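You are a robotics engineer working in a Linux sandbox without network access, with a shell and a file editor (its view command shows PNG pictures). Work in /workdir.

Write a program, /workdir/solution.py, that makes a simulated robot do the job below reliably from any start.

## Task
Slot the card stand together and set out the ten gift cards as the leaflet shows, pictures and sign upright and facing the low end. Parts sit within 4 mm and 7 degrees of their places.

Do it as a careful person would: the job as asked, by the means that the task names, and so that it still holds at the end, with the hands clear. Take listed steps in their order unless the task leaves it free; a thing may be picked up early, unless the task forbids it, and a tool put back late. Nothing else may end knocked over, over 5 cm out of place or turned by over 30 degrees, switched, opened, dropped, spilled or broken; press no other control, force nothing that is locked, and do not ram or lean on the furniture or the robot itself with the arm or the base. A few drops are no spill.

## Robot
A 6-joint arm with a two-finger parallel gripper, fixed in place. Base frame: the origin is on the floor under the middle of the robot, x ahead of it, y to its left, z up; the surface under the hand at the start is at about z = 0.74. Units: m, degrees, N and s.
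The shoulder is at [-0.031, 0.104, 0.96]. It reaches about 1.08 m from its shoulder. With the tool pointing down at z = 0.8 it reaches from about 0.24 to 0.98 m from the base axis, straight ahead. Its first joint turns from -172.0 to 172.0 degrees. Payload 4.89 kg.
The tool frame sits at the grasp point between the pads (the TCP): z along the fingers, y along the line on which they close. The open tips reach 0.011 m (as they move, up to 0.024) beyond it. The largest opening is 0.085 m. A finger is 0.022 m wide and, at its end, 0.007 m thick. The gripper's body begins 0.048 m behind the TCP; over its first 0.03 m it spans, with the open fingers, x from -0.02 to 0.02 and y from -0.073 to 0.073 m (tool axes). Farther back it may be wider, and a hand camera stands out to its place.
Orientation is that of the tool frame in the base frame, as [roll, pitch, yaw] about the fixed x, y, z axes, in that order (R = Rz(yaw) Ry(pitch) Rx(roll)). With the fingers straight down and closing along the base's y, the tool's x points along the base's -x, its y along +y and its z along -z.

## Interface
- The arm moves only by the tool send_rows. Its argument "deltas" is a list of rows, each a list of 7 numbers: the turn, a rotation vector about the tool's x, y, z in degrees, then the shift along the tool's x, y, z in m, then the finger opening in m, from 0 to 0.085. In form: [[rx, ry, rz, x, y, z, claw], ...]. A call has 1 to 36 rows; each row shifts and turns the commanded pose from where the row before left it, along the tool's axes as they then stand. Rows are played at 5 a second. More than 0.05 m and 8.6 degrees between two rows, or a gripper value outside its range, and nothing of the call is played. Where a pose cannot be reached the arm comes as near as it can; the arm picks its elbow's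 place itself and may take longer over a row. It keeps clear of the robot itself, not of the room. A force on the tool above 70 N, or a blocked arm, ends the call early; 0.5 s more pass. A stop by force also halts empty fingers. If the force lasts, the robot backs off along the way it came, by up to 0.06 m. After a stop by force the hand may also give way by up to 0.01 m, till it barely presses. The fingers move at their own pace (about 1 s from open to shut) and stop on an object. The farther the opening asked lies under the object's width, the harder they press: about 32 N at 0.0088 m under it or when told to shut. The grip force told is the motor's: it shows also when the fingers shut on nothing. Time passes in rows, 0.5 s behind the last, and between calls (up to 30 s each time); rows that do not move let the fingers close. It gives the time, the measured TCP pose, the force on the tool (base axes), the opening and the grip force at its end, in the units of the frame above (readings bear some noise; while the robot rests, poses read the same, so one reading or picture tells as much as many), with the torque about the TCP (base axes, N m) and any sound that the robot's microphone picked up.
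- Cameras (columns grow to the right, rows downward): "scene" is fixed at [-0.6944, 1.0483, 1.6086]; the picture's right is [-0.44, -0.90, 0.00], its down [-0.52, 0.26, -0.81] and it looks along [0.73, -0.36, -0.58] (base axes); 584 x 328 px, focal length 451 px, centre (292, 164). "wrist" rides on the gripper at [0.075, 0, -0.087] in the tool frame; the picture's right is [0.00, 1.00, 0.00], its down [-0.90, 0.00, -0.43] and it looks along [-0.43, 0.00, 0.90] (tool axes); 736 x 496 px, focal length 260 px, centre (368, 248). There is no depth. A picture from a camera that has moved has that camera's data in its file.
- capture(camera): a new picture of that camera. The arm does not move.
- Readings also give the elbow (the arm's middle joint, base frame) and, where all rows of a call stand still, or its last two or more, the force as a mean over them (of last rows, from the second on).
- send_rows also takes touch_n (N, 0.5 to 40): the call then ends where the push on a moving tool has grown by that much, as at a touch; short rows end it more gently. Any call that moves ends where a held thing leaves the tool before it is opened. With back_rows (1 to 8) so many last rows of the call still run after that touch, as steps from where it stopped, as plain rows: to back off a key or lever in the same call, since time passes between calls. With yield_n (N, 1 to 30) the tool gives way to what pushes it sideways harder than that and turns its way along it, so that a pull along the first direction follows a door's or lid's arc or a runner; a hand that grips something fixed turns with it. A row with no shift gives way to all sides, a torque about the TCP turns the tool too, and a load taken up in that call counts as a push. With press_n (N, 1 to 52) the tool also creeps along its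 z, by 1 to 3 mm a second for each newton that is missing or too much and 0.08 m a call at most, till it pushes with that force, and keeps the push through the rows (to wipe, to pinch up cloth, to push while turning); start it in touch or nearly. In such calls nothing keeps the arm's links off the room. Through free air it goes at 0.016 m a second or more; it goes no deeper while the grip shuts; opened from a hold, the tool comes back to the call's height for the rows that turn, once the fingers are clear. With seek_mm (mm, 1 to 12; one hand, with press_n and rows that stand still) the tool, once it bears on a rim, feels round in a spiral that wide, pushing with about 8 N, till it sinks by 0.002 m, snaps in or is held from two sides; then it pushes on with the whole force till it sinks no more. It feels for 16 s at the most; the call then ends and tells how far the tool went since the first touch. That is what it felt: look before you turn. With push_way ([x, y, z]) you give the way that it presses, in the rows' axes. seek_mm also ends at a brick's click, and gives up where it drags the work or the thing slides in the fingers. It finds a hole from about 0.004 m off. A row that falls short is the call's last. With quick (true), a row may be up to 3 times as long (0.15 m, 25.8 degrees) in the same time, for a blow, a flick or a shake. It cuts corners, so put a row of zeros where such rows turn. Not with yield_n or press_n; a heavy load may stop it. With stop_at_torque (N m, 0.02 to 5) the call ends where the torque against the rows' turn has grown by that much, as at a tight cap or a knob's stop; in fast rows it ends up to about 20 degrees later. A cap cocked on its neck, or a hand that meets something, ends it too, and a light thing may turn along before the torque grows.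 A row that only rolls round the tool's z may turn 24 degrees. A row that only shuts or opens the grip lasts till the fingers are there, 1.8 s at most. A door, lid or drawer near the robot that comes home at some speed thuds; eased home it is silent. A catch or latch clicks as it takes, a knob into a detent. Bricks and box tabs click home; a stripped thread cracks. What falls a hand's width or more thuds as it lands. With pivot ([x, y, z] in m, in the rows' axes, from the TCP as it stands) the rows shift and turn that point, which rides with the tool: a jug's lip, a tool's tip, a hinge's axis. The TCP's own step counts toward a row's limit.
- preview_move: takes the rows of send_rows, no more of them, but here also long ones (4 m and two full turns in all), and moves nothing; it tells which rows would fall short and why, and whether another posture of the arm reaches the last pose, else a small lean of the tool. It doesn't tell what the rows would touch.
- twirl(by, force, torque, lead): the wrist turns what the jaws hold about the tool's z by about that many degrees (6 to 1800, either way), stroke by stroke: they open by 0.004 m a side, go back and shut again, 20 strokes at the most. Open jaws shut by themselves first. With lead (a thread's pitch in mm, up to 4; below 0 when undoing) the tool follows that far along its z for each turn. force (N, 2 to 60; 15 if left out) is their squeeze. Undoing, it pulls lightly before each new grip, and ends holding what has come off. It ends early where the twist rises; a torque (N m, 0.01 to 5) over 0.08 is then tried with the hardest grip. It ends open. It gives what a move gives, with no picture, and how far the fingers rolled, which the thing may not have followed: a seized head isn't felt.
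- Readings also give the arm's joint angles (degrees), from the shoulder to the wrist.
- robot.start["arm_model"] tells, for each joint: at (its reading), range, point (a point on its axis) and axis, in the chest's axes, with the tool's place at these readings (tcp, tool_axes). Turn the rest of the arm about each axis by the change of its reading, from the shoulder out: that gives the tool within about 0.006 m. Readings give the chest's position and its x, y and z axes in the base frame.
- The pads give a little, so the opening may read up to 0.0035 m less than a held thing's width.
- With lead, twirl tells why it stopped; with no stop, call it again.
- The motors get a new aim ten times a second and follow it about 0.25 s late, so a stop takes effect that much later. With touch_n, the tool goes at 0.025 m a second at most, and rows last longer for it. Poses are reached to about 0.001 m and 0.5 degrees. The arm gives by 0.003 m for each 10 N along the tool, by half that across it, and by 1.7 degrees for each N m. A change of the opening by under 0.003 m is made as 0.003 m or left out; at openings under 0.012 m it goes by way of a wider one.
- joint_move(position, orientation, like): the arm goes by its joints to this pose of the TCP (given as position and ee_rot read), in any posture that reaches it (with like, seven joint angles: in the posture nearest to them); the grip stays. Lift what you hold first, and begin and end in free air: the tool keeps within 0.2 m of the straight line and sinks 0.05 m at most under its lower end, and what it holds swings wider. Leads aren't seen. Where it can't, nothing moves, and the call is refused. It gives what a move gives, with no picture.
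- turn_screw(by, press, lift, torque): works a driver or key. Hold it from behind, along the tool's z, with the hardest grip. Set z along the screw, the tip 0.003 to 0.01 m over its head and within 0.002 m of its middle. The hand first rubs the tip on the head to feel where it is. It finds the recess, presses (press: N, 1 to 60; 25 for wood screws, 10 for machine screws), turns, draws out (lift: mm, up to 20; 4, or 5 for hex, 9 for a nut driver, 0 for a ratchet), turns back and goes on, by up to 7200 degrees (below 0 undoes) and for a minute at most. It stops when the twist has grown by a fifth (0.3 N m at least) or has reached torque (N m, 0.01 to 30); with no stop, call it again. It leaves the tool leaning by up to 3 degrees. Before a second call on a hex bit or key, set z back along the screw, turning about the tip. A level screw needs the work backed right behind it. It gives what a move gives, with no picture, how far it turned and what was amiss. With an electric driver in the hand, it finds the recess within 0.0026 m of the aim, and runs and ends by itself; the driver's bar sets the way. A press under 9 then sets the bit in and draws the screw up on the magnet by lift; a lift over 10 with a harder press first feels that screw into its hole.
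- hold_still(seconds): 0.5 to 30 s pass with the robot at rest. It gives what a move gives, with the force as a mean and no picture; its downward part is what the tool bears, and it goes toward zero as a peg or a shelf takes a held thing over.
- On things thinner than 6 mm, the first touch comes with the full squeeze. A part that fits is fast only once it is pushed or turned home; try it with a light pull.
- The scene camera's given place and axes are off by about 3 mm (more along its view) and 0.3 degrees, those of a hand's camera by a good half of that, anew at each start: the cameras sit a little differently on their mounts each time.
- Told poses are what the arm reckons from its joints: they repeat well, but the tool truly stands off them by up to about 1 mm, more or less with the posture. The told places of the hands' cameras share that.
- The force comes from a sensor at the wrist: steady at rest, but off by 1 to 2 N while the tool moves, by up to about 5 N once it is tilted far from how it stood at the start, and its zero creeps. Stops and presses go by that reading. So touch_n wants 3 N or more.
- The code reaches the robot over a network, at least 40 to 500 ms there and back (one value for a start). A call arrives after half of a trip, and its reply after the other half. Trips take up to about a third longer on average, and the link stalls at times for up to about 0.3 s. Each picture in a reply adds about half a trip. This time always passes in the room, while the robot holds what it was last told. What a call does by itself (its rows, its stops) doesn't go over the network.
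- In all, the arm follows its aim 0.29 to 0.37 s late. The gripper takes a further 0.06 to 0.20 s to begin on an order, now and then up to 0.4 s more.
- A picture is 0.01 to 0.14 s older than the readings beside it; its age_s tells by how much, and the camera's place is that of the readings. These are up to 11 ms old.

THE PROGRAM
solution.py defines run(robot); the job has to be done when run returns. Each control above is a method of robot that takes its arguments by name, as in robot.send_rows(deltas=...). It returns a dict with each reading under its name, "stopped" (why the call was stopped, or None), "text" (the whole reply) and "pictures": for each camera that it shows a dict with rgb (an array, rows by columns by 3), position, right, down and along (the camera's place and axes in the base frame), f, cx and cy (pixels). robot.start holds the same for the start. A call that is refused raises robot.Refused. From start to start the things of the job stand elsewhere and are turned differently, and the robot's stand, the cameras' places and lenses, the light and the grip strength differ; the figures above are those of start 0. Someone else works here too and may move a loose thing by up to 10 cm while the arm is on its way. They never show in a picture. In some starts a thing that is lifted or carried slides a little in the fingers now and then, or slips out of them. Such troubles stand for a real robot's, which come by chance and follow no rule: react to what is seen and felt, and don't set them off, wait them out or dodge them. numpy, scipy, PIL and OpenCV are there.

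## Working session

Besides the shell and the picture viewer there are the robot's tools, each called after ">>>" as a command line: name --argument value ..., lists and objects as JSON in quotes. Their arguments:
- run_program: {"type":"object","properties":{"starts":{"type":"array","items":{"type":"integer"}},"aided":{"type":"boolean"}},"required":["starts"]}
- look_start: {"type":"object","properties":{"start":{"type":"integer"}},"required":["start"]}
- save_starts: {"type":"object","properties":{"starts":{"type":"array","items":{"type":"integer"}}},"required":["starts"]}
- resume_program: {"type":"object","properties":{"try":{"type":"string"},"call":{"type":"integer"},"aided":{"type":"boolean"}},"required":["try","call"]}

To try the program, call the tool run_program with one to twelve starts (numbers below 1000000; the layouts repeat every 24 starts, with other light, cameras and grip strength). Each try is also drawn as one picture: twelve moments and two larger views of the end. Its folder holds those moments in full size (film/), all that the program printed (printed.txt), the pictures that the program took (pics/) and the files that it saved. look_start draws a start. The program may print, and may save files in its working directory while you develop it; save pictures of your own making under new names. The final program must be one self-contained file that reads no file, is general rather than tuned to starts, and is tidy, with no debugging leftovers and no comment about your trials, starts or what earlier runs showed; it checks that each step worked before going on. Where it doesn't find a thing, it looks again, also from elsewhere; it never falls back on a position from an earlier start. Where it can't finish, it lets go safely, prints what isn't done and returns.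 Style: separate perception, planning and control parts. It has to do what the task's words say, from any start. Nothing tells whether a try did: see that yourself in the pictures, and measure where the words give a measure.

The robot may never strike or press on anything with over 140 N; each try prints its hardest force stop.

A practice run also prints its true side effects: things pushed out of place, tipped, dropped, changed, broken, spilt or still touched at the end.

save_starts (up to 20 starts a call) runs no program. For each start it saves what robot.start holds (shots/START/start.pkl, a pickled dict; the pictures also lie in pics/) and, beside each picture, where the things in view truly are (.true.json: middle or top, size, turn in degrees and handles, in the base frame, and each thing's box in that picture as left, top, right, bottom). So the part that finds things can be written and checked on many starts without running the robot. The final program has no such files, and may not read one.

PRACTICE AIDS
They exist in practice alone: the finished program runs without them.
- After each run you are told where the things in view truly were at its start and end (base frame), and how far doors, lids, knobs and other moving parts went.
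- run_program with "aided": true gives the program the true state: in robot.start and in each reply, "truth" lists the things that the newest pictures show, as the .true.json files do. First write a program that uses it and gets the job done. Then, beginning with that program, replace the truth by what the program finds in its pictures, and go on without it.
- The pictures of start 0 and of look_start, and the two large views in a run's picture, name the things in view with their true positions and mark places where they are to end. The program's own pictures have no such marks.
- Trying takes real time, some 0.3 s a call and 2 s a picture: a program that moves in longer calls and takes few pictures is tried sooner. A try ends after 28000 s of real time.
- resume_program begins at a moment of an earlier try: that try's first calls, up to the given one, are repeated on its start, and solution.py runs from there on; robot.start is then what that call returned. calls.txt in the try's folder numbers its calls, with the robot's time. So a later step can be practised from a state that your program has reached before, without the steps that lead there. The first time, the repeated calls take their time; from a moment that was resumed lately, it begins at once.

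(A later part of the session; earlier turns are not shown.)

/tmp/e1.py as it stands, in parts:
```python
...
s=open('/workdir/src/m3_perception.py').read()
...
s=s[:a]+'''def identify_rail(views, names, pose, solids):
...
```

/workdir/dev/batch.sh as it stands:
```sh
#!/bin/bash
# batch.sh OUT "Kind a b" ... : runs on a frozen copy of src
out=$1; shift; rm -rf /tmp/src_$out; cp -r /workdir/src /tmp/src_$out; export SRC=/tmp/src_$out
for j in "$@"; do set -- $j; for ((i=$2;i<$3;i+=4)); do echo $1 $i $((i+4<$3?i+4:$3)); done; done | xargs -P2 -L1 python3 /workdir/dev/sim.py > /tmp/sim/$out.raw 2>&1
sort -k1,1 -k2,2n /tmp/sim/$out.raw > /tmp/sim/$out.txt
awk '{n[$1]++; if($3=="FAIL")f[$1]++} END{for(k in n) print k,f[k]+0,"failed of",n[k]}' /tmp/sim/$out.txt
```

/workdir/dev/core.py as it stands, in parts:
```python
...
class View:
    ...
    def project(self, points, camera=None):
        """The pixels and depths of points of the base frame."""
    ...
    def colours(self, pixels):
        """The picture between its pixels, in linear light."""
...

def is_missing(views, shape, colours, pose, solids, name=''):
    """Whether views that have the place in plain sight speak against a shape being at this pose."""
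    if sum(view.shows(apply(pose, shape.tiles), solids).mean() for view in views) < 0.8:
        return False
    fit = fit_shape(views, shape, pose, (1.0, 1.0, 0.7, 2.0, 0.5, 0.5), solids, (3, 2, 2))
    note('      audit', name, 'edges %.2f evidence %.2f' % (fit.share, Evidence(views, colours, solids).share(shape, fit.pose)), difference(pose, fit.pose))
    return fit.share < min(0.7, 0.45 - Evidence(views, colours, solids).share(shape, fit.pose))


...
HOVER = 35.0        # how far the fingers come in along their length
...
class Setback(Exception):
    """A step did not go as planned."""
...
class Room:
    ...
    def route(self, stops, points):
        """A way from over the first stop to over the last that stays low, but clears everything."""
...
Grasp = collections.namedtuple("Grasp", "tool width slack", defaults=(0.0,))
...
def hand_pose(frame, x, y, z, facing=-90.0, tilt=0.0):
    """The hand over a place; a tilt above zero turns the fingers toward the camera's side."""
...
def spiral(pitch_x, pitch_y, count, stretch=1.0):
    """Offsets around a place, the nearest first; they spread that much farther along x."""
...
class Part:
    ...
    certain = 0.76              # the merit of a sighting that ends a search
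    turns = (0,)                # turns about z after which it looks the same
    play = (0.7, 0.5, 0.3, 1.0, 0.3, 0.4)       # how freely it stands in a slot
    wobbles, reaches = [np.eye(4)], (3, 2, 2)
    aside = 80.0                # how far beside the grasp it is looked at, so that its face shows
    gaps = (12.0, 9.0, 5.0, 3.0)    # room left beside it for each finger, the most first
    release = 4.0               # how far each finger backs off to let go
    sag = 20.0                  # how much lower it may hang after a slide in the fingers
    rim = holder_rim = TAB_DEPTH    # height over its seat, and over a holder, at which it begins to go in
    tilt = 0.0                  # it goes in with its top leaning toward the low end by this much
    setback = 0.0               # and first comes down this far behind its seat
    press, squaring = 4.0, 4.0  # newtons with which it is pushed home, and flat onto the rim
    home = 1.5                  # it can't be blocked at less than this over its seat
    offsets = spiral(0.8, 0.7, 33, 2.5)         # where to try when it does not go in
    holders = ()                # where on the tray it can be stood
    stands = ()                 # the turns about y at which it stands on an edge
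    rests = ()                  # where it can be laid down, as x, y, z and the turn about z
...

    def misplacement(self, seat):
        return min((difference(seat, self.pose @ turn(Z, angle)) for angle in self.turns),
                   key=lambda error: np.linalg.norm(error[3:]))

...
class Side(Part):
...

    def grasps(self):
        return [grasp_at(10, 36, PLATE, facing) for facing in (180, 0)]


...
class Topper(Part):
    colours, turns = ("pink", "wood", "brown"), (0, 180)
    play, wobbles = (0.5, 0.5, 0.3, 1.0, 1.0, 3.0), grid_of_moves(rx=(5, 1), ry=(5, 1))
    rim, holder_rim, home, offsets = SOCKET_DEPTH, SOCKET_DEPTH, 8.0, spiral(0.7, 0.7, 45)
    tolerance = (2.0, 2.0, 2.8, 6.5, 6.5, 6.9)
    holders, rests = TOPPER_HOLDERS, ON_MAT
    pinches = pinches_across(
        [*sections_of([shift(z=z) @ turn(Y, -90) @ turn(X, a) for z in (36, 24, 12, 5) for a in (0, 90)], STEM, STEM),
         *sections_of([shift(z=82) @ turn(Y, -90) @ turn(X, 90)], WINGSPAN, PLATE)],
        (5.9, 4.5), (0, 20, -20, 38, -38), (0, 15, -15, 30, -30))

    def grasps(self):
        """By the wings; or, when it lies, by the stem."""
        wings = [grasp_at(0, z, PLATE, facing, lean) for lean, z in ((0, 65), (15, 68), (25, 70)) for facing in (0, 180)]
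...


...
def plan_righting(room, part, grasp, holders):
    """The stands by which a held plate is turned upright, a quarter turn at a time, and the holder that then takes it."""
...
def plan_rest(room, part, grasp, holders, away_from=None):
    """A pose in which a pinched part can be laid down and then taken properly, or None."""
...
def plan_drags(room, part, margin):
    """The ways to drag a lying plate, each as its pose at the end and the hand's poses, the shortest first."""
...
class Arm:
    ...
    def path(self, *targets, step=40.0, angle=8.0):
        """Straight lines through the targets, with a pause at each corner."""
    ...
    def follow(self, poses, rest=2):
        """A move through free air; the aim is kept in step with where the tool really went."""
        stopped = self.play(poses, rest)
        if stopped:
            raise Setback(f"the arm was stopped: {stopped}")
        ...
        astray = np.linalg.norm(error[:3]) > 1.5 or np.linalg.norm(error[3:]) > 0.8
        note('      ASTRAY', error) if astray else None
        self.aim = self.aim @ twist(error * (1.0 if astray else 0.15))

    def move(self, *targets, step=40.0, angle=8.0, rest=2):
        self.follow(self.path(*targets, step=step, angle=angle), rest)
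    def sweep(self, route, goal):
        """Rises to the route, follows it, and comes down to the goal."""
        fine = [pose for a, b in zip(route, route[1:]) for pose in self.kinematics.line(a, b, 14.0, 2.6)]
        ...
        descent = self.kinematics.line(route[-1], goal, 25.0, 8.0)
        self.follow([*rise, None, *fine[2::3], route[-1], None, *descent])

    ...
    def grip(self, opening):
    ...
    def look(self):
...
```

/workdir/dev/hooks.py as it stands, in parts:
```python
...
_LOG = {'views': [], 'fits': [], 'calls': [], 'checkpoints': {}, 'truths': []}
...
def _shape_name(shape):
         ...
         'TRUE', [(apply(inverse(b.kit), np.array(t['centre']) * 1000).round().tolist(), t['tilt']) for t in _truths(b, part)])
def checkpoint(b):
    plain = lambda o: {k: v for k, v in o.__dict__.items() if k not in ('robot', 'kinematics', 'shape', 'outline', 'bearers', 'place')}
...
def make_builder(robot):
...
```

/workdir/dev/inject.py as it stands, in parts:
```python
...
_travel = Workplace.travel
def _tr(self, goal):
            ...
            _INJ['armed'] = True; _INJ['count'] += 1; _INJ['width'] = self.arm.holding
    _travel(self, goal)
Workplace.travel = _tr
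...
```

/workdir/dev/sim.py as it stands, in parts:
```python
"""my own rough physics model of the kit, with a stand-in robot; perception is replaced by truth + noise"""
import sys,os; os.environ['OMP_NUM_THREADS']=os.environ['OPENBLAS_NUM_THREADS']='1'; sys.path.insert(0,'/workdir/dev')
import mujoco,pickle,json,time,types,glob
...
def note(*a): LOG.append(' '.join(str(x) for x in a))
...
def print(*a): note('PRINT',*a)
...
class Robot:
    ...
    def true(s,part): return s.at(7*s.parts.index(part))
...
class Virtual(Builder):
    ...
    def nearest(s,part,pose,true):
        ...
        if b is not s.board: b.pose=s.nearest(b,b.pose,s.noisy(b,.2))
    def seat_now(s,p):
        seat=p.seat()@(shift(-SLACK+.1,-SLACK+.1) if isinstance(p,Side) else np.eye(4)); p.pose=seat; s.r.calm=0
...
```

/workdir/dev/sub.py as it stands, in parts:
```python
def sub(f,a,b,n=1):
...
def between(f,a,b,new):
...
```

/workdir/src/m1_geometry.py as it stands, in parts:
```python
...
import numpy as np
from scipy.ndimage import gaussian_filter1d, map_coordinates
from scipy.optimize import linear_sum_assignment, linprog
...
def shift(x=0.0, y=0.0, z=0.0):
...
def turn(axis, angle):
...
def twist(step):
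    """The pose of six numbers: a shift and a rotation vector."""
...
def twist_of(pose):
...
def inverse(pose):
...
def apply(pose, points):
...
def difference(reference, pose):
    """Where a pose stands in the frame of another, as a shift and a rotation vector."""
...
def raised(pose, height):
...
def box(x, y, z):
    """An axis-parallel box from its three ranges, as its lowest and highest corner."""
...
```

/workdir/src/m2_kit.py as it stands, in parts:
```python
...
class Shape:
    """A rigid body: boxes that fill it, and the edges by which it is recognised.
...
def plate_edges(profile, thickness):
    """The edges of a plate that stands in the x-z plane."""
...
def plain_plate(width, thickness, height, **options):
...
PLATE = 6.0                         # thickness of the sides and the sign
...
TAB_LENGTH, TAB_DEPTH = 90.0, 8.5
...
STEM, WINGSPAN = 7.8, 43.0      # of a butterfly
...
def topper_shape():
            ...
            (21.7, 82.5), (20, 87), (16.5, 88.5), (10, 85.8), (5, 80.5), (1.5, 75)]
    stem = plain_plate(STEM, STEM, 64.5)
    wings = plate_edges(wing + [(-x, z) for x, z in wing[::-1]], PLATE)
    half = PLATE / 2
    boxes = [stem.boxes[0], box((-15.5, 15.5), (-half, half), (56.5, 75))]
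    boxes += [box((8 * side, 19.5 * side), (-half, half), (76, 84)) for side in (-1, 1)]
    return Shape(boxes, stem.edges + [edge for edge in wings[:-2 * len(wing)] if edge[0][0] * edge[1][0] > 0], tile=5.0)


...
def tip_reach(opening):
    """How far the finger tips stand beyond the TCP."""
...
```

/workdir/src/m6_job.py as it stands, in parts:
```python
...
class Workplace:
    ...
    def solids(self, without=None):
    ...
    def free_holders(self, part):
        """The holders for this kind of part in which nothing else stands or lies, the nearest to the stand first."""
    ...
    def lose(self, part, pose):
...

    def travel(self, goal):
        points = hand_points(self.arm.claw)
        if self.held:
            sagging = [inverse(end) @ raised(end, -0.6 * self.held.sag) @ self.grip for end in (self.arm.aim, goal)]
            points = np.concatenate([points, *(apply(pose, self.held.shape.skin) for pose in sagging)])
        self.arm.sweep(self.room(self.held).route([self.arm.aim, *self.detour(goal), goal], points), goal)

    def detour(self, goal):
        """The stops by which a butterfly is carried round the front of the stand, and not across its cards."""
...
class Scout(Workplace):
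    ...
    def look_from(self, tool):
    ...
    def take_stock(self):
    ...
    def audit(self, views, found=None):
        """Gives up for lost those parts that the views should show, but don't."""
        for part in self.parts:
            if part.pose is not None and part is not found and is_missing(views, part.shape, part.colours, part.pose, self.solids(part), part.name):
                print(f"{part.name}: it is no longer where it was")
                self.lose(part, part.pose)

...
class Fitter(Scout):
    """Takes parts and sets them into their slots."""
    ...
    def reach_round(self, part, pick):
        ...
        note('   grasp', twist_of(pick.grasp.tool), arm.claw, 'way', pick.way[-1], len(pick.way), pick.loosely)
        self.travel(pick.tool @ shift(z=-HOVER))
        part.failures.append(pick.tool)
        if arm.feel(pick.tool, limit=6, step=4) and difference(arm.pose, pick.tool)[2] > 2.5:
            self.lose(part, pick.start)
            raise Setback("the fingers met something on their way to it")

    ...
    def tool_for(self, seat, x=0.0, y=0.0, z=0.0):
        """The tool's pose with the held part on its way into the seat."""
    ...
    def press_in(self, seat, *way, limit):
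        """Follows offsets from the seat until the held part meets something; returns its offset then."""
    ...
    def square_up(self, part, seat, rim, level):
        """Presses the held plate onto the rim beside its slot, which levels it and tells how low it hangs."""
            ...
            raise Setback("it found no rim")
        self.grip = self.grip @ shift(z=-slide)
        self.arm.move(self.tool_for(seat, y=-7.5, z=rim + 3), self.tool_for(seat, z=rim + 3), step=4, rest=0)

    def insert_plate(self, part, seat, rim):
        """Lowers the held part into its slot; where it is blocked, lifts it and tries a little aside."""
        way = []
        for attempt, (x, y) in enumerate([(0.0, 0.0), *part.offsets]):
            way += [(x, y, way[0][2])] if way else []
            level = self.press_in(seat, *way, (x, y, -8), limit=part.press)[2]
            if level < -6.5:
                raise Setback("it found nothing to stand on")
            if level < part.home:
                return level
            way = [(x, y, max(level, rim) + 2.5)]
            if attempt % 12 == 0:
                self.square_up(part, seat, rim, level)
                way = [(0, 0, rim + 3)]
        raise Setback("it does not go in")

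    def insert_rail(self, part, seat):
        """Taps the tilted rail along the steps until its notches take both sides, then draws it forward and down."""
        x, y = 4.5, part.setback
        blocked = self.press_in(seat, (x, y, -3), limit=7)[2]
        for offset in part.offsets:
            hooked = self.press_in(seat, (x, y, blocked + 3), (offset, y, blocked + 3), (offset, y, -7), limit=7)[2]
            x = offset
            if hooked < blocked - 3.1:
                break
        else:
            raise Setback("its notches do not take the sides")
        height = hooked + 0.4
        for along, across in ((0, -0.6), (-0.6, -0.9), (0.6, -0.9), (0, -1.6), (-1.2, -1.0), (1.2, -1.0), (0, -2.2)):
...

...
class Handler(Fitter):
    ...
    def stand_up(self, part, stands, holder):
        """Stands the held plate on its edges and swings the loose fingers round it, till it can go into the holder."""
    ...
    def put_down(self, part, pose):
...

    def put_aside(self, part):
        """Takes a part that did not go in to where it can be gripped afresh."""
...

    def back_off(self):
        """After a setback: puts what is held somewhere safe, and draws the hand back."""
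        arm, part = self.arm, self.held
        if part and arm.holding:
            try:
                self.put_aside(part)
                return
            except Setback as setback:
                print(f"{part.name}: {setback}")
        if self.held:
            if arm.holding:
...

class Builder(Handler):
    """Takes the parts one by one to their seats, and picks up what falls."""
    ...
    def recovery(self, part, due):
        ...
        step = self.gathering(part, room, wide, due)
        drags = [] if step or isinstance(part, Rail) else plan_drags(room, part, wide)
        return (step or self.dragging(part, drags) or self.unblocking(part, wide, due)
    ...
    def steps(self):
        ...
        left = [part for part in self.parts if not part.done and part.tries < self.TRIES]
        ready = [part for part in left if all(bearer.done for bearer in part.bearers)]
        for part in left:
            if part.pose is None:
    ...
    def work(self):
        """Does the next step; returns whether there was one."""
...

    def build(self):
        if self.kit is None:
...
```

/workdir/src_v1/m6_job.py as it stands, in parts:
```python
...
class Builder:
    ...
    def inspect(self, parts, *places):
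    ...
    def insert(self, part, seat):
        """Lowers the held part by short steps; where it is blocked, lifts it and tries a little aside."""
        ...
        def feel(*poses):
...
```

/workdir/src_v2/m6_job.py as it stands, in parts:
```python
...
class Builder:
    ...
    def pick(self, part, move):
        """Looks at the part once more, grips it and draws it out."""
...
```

View /workdir/view/a.png

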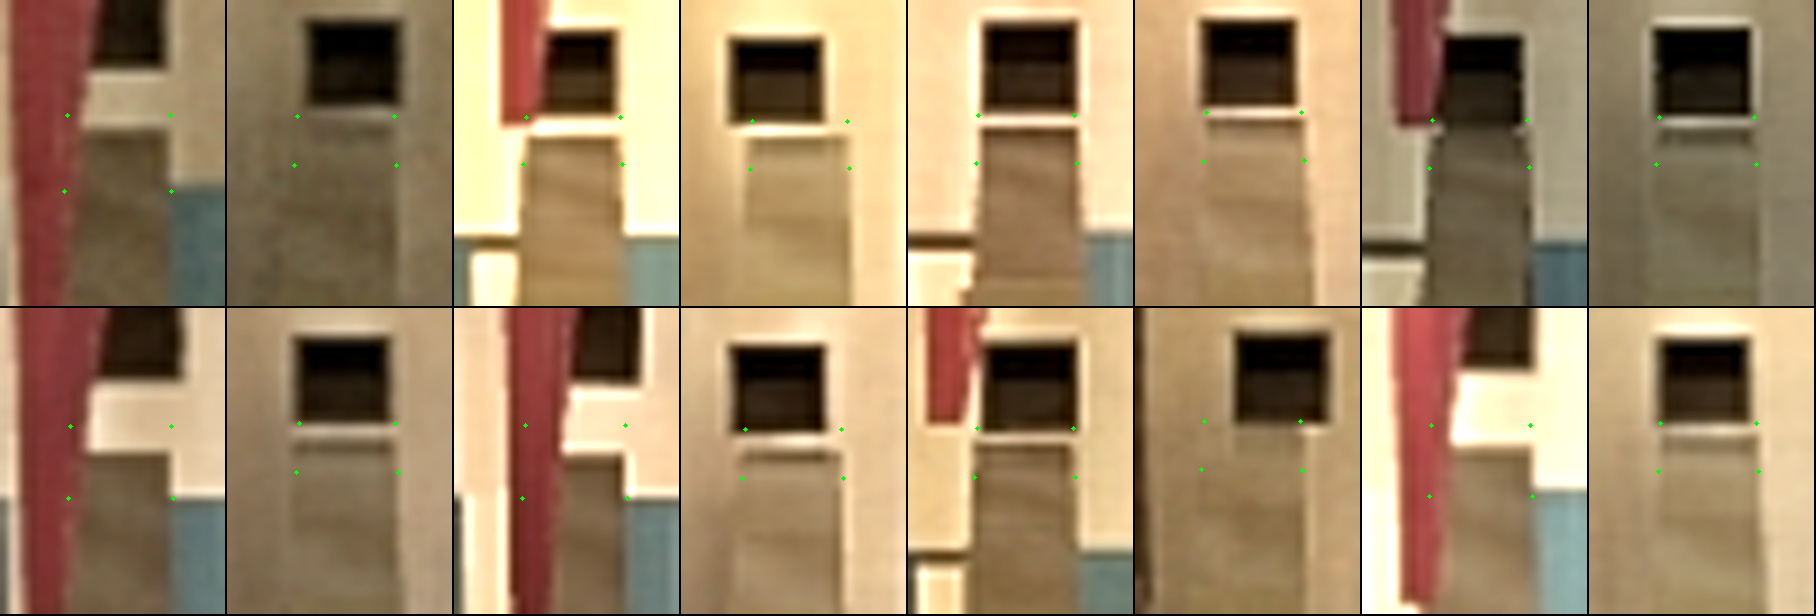

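```bash
cd /workdir; python3 - <<'EOF'
import sys; sys.path.insert(0,'/workdir/dev')
from sub import *
sub(2,'''    stem = plain_plate(STEM, STEM, 64.5)
    wings = plate_edges(wing + [(-x, z) for x, z in wing[::-1]], PLATE)
    half = PLATE / 2
    boxes = [stem.boxes[0], box((-15.5, 15.5), (-half, half), (56.5, 75))]
    boxes += [box((8 * side, 19.5 * side), (-half, half), (76, 84)) for side in (-1, 1)]
    return Shape(boxes, stem.edges + [edge for edge in wings[:-2 * len(wing)] if edge[0][0] * edge[1][0] > 0], tile=5.0)
''','''    stem, wings = (plate_edges(profile + [(-x, z) for x, z in profile[::-1]], thickness) for profile, thickness in (
        ([(2.7, 0), (STEM / 2, 3), (STEM / 2, 64.5)], STEM), (wing, PLATE)))
    square, thin = (-STEM / 2, STEM / 2), (-PLATE / 2, PLATE / 2)
    boxes = [box(square, square, (0, 64.5)), box((-15.5, 15.5), thin, (56.5, 75))]
    boxes += [box((8 * side, 19.5 * side), thin, (76, 84)) for side in (-1, 1)]
    return Shape(boxes, stem + [edge for edge in wings[:-2 * len(wing)] if edge[0][0] * edge[1][0] > 0], tile=5.0)
''')
sub(3,'''def is_missing(views, shape, colours, pose, solids, name=''):''','''def slide_of(views, shape, grip, reach):
    """How far, up to reach, a held plate has slid along its x; None if that can't be seen.

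    The hand's camera sees it edge-on.  Its far end is the outermost step that stays put from picture to picture.
    """
    corners = shape.start * (1, 0, 1)
    corner = corners[views[0].project(apply(views[0].tool @ grip, corners))[0][:, 1].argmin()]
    slides = np.sign(grip[0, 0]) * np.arange(reach, -reach, -0.25)
    points = corner + slides[:, None, None] * X + np.outer([-0.2, 0, 0.2], Y * shape.thickness)
    profiles = np.log([view.colours(view.project(apply(view.tool @ grip, points))[0]).mean(1) + 0.02 for view in views])
    steps = np.linalg.norm(gaussian_filter1d(profiles, 2, axis=1, order=1), axis=2) * 4
    steady = np.mean(steps / (steps + 0.15), axis=0)
    peaks = np.flatnonzero((steady > 0.5) & (steady == maximum_filter1d(steady, 13)))
    note_slide(views, shape, grip, reach, slides[peaks], steady[peaks])
    return slides[peaks[0]] if len(peaks) else None


def is_missing(views, shape, colours, pose, solids):''')
sub(3,'''    note('      audit', name, 'edges''','''    note('      audit', apply(pose, shape.middle).round(), 'edges''')
sub(1,'''gaussian_filter1d, map_coordinates''','''gaussian_filter1d, map_coordinates, maximum_filter1d''')
sub(6,'''            if part.pose is not None and part is not found and is_missing(views, part.shape, part.colours, part.pose, self.solids(part), part.name):
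''','''            if (part.pose is not None and part is not found
                    and is_missing(views, part.shape, part.colours, part.pose, self.solids(part))):
''')
between(6,'''        self.grip = self.grip @ shift(z=-slide)
''','''    def insert_rail(''','''        self.grip = self.grip @ shift(z=-slide)
        self.measure_slide(part, seat, rim)
        self.arm.move(self.tool_for(seat, z=rim + 3), step=6, rest=0)

    def measure_slide(self, part, seat, rim):
        """Looks at the held plate's end before several backgrounds, and corrects its pose in the fingers."""
        views = []
        for y, z in ((-7.5, 36), (-7.5, 27), (0, 20), (0, 12)):
            self.arm.move(self.tool_for(seat, y=y, z=rim + z), step=8)
            views.append(self.arm.look())
        slide = slide_of(views, part.shape, self.grip, part.drift)
        if slide is not None:
            self.grip = self.grip @ part.slid(slide, apply(inverse(self.grip), (0, 0, tip_reach(self.arm.holding) - 8)))

    def insert_plate(self, part, seat, rim):
        """Lowers the held part into its slot; where it is blocked, lifts it and tries a little aside."""
        way = []
        for attempt, (x, y) in enumerate([(0.0, 0.0), *part.offsets]):
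            way += [(x, y, way[0][2])] if way else []
            level = self.press_in(seat, *way, (x, y, -8), limit=part.press)[2]
            if level < -6.5:
                raise Setback("it found nothing to stand on")
            if level < (min(part.home, 3.0) if way else part.home):
                return level
            way = [(x, y, max(level, rim) + 2.5)]
            if attempt % 10 == 0:
                self.square_up(part, seat, rim, level)
                way = [(0, 0, rim + 3)]
        raise Setback("it does not go in")

''')
sub(4,'''    rim = holder_rim = TAB_DEPTH ''','''    drift = 20.0                # and how far aside
    rim = holder_rim = TAB_DEPTH ''')
sub(4,'''    def misplacement(self, seat):''','''    def slid(self, slide, pinch):
        """The move in the fingers by which its foot has gone so far along x."""
        return shift(x=slide)

    def misplacement(self, seat):''')
sub(4,'''    def grasps(self):
        """By the wings; or''','''    def slid(self, slide, pinch):
        """Its stem is too narrow to be levelled, so it has rather turned about the pinch."""
        return shift(*pinch) @ turn(Y, -np.degrees(slide / pinch[2])) @ shift(*-pinch) if pinch[2] > 55 else shift(x=slide)

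    def grasps(self):
        """By the wings; or''')
sub(4,'''8.0, spiral(0.7, 0.7, 45)''','''8.0, spiral(1.2, 1.0, 29, 2.0)''')
sub(4,'''    tolerance = (2.0, 2.0, 2.8, 6.5, 6.5, 6.9)
''','''    drift, tolerance = 12.0, (2.0, 2.0, 2.8, 6.5, 6.5, 6.9)
''')
# order
sub(6,'''        ready = [part for part in left if all(bearer.done for bearer in part.bearers)]
''','''        frame = [part for part in self.parts if isinstance(part, (Side, Rail)) and not part.done]
        ready = [part for part in left if part in frame[:1] or not frame]
''')
sub(6,'''        drags = [] if step or isinstance(part, Rail) else plan_drags(room, part, wide)''','''        drags = plan_drags(room, part, wide) if not step and isinstance(part, Card) else []''')
between(6,'''    def back_off(self):''','''class Builder''','''    def back_off(self):
        """After a setback: puts what is held somewhere safe, and draws the hand back."""
        for action in (self.put_aside, self.set_down, self.draw_back):
            try:
                action()
            except Setback as setback:
                print(f"backing off: {setback}")


''')
between(6,'''    def put_aside(self, part):''','''    def back_off''','''    def put_aside(self):
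        """Takes a part that did not go in to where it can be gripped afresh."""
        arm, part = self.arm, self.held
        if part and arm.holding:
            room, holders, grasp = self.room(part), self.free_holders(part), Grasp(inverse(self.grip), arm.holding)
            arm.move(raised(arm.aim, part.rim + 5), step=6)
            righting = part.stands and plan_righting(room, part, grasp, holders)
            rest = None if righting else plan_rest(room, part, grasp, holders)
            if righting:
                self.stand_up(part, *righting)
            elif rest is not None:
                self.put_down(part, rest)

    def set_down(self):
        """Lowers what is still held onto whatever is under it."""
        arm, part = self.arm, self.held
        if part:
            if arm.holding:
                arm.feel(raised(arm.aim, -150), limit=4, step=4)
            self.lose(part, arm.pose @ self.grip)

    def draw_back(self):
        arm, self.held = self.arm, None
        arm.grip(min(max(arm.claw, arm.opening + 8), 85.0) if arm.claw < 20 else arm.claw)
        arm.feel(arm.aim @ shift(z=-25), limit=10, step=5)

''')
between(6,'''    def build(self):''',None,'''    def inspect(self):
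        """Looks the stand over; returns whether all is as it was thought to be."""
        done, self.arm.claw = [part.done for part in self.parts], 85.0
        places = ((-60, -150, 200, -90, -20), (60, -150, 200, -90, -20), (0, -10, 260, -90, 0))
        self.audit([self.look_from(hand_pose(self.kit, *place)) for place in places])
        return done == [part.done for part in self.parts]

    def build(self):
        if self.kit is None:
            self.take_stock()
        for _ in range(3):
            while self.work():
                pass
            if self.inspect():
                break


def run(robot):
    builder = make_builder(robot)
    try:
        builder.build()
    except Setback as setback:
        print(f"stopped: {setback}")
        builder.back_off()
    left = [part.name for part in builder.parts if not part.done] if builder.parts else ["the whole job"]
    print(f"not done: {', '.join(left)}" if left else "the stand is built and filled")
''')
sub(5,'''        note('      ASTRAY', error) if astray else None
        self.aim = self.aim @ twist(error * (1.0 if astray else 0.15))
''','''        note('      ASTRAY', error) if astray else None
        self.aim = self.aim @ twist(error * (1.0 if astray else 0.15))
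        return np.linalg.norm(error[:3])
''')
sub(5,'''        """A move through free air; the aim is kept in step with where the tool really went."""''','''        """A move through free air; returns by how much it fell short.  The aim follows where the tool really went."""''')
sub(5,'''        """Rises to the route, follows it, and comes down to the goal."""''','''        """Rises to the route, follows it, and comes down to the goal; returns by how much it fell short."""''')
sub(5,'''        self.follow([*rise, None''','''        return self.follow([*rise, None''')
sub(6,'''        self.arm.sweep(self.room(self.held).route([self.arm.aim, *self.detour(goal), goal], points), goal)
''','''        return self.arm.sweep(self.room(self.held).route([self.arm.aim, *self.detour(goal), goal], points), goal)
''')
sub(6,'''    def travel(self, goal):
''','''    def travel(self, goal):
        """Takes the hand, and what it holds, over everything to the goal; returns by how much it fell short."""
''')
sub(6,'''        self.travel(pick.tool @ shift(z=-HOVER))
        part.failures.append(pick.tool)
''','''        part.failures.append(pick.tool)
        if self.travel(pick.tool @ shift(z=-HOVER)) > 8:
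            raise Setback("the arm did not get to it")
''')
sub('/workdir/dev/hooks.py','''def checkpoint(b):''','''def note_slide(views, shape, grip, reach, at, strength):
    _LOG.setdefault('slides', []).append(dict(views=[v.index for v in views], shape=_shape_name(shape), grip=grip, reach=reach, true=_LOG.get('true_grip')))
    note(f"   SLIDE#{len(_LOG['slides'])-1} v{views[0].index}", at, strength, 'injected', None if _LOG.get('true_grip') is None else difference(grip, _LOG['true_grip']))
def checkpoint(b):''')
sub('/workdir/dev/inject.py','''    _travel(self, goal)''','''    return _travel(self, goal)''')
sub('/workdir/dev/sim.py','''    def seat_now(s,p):''','''    def measure_slide(s,part,seat,rim):
        s.arm.move(s.tool_for(seat,y=-7.5,z=rim+12),s.tool_for(seat,z=rim+12),step=8)
        e=difference(s.arm.pose@s.grip,s.nearest(part,s.arm.pose@s.grip,s.r.true(part)))[0]+s.rng.normal()*.4
        if abs(e)<part.drift: s.grip=s.grip@part.slid(e,apply(inverse(s.grip),(0,0,tip_reach(s.arm.holding)-8)))
    def seat_now(s,p):''')
EOF
cat > dev/askew.py <<'EOF'

# ---- practice: the belief about the grip is set off, as after a slide ----
_ASK = dict(rng=None, seen=set())
_take = Fitter.take
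def _tk(self, part, pick):
    _LOG['true_grip'] = None
    _take(self, part, pick)
    if _ASK['rng'] is None: _ASK['rng'] = np.random.default_rng(int(abs(self.kit[0, 3]) * 100) + 5)
    r = _ASK['rng']
    if part.name not in _ASK['seen'] and r.random() < dict(Card=0.3, Side=0.8, Topper=1, Sign=0.8).get(type(part).__name__, 0):
        _LOG['true_grip'] = self.grip
        pinch = apply(inverse(self.grip), (0, 0, 16)); a = r.uniform(-6, 6) * (0.6 if isinstance(part, Sign) else 1)
        move = shift(r.uniform(-2, 2) * (1 if isinstance(part, Topper) else 3), 0, r.uniform(0, 10)) @ shift(*pinch) @ turn(Y, a) @ shift(*-pinch)
        self.grip = self.grip @ move
        note('   ASKEW', twist_of(inverse(move)))
    _ASK['seen'].add(part.name)
Fitter.take = _tk
EOF
grep -n "def back_off" -A10 src/m6_job.py; python3 dev/strip.py /tmp/clean.py; python3 dev/sim.py Topper 0 2;  ./build.sh src/m6_job.py dev/hooks.py dev/askew.py
```

```text
496:    def back_off(self):
497-        """After a setback: puts what is held somewhere safe, and draws the hand back."""
498-        for action in (self.put_aside, self.set_down, self.draw_back):
499-            try:
500-                action()
501-            except Setback as setback:
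502-                print(f"backing off: {setback}")
503-
504-
505-class Builder(Handler):
506-    """Takes the parts one by one to their seats, and picks up what falls."""
unused: []
undefined: []
unused in slid {'pinch'}
unused in find_kit {'score'}
unused in lower_onto {'touched'}
unused in unblock {'part'}
2525 lines; over 125: [147, 752, 917, 923, 935, 938, 1489, 1594, 1603, 1646, 1921, 2175, 2283, 2405, 2452, 2461]
Topper 0 ok   right butt ([127, 58, 151], 90, 0) ms   26N 2s
Topper 1 ok   right butt ([255, 7, -8], 0, 90) msmm   26N 10s
```

```bash
cd /workdir; mkdir -p /tmp/sim; nohup dev/batch.sh b9 "Side 0 40" "Topper 0 60" "Sign 0 40" "Rail 0 60" > /tmp/sim/b9.out 2>&1 &
```

```text
(no output)
```

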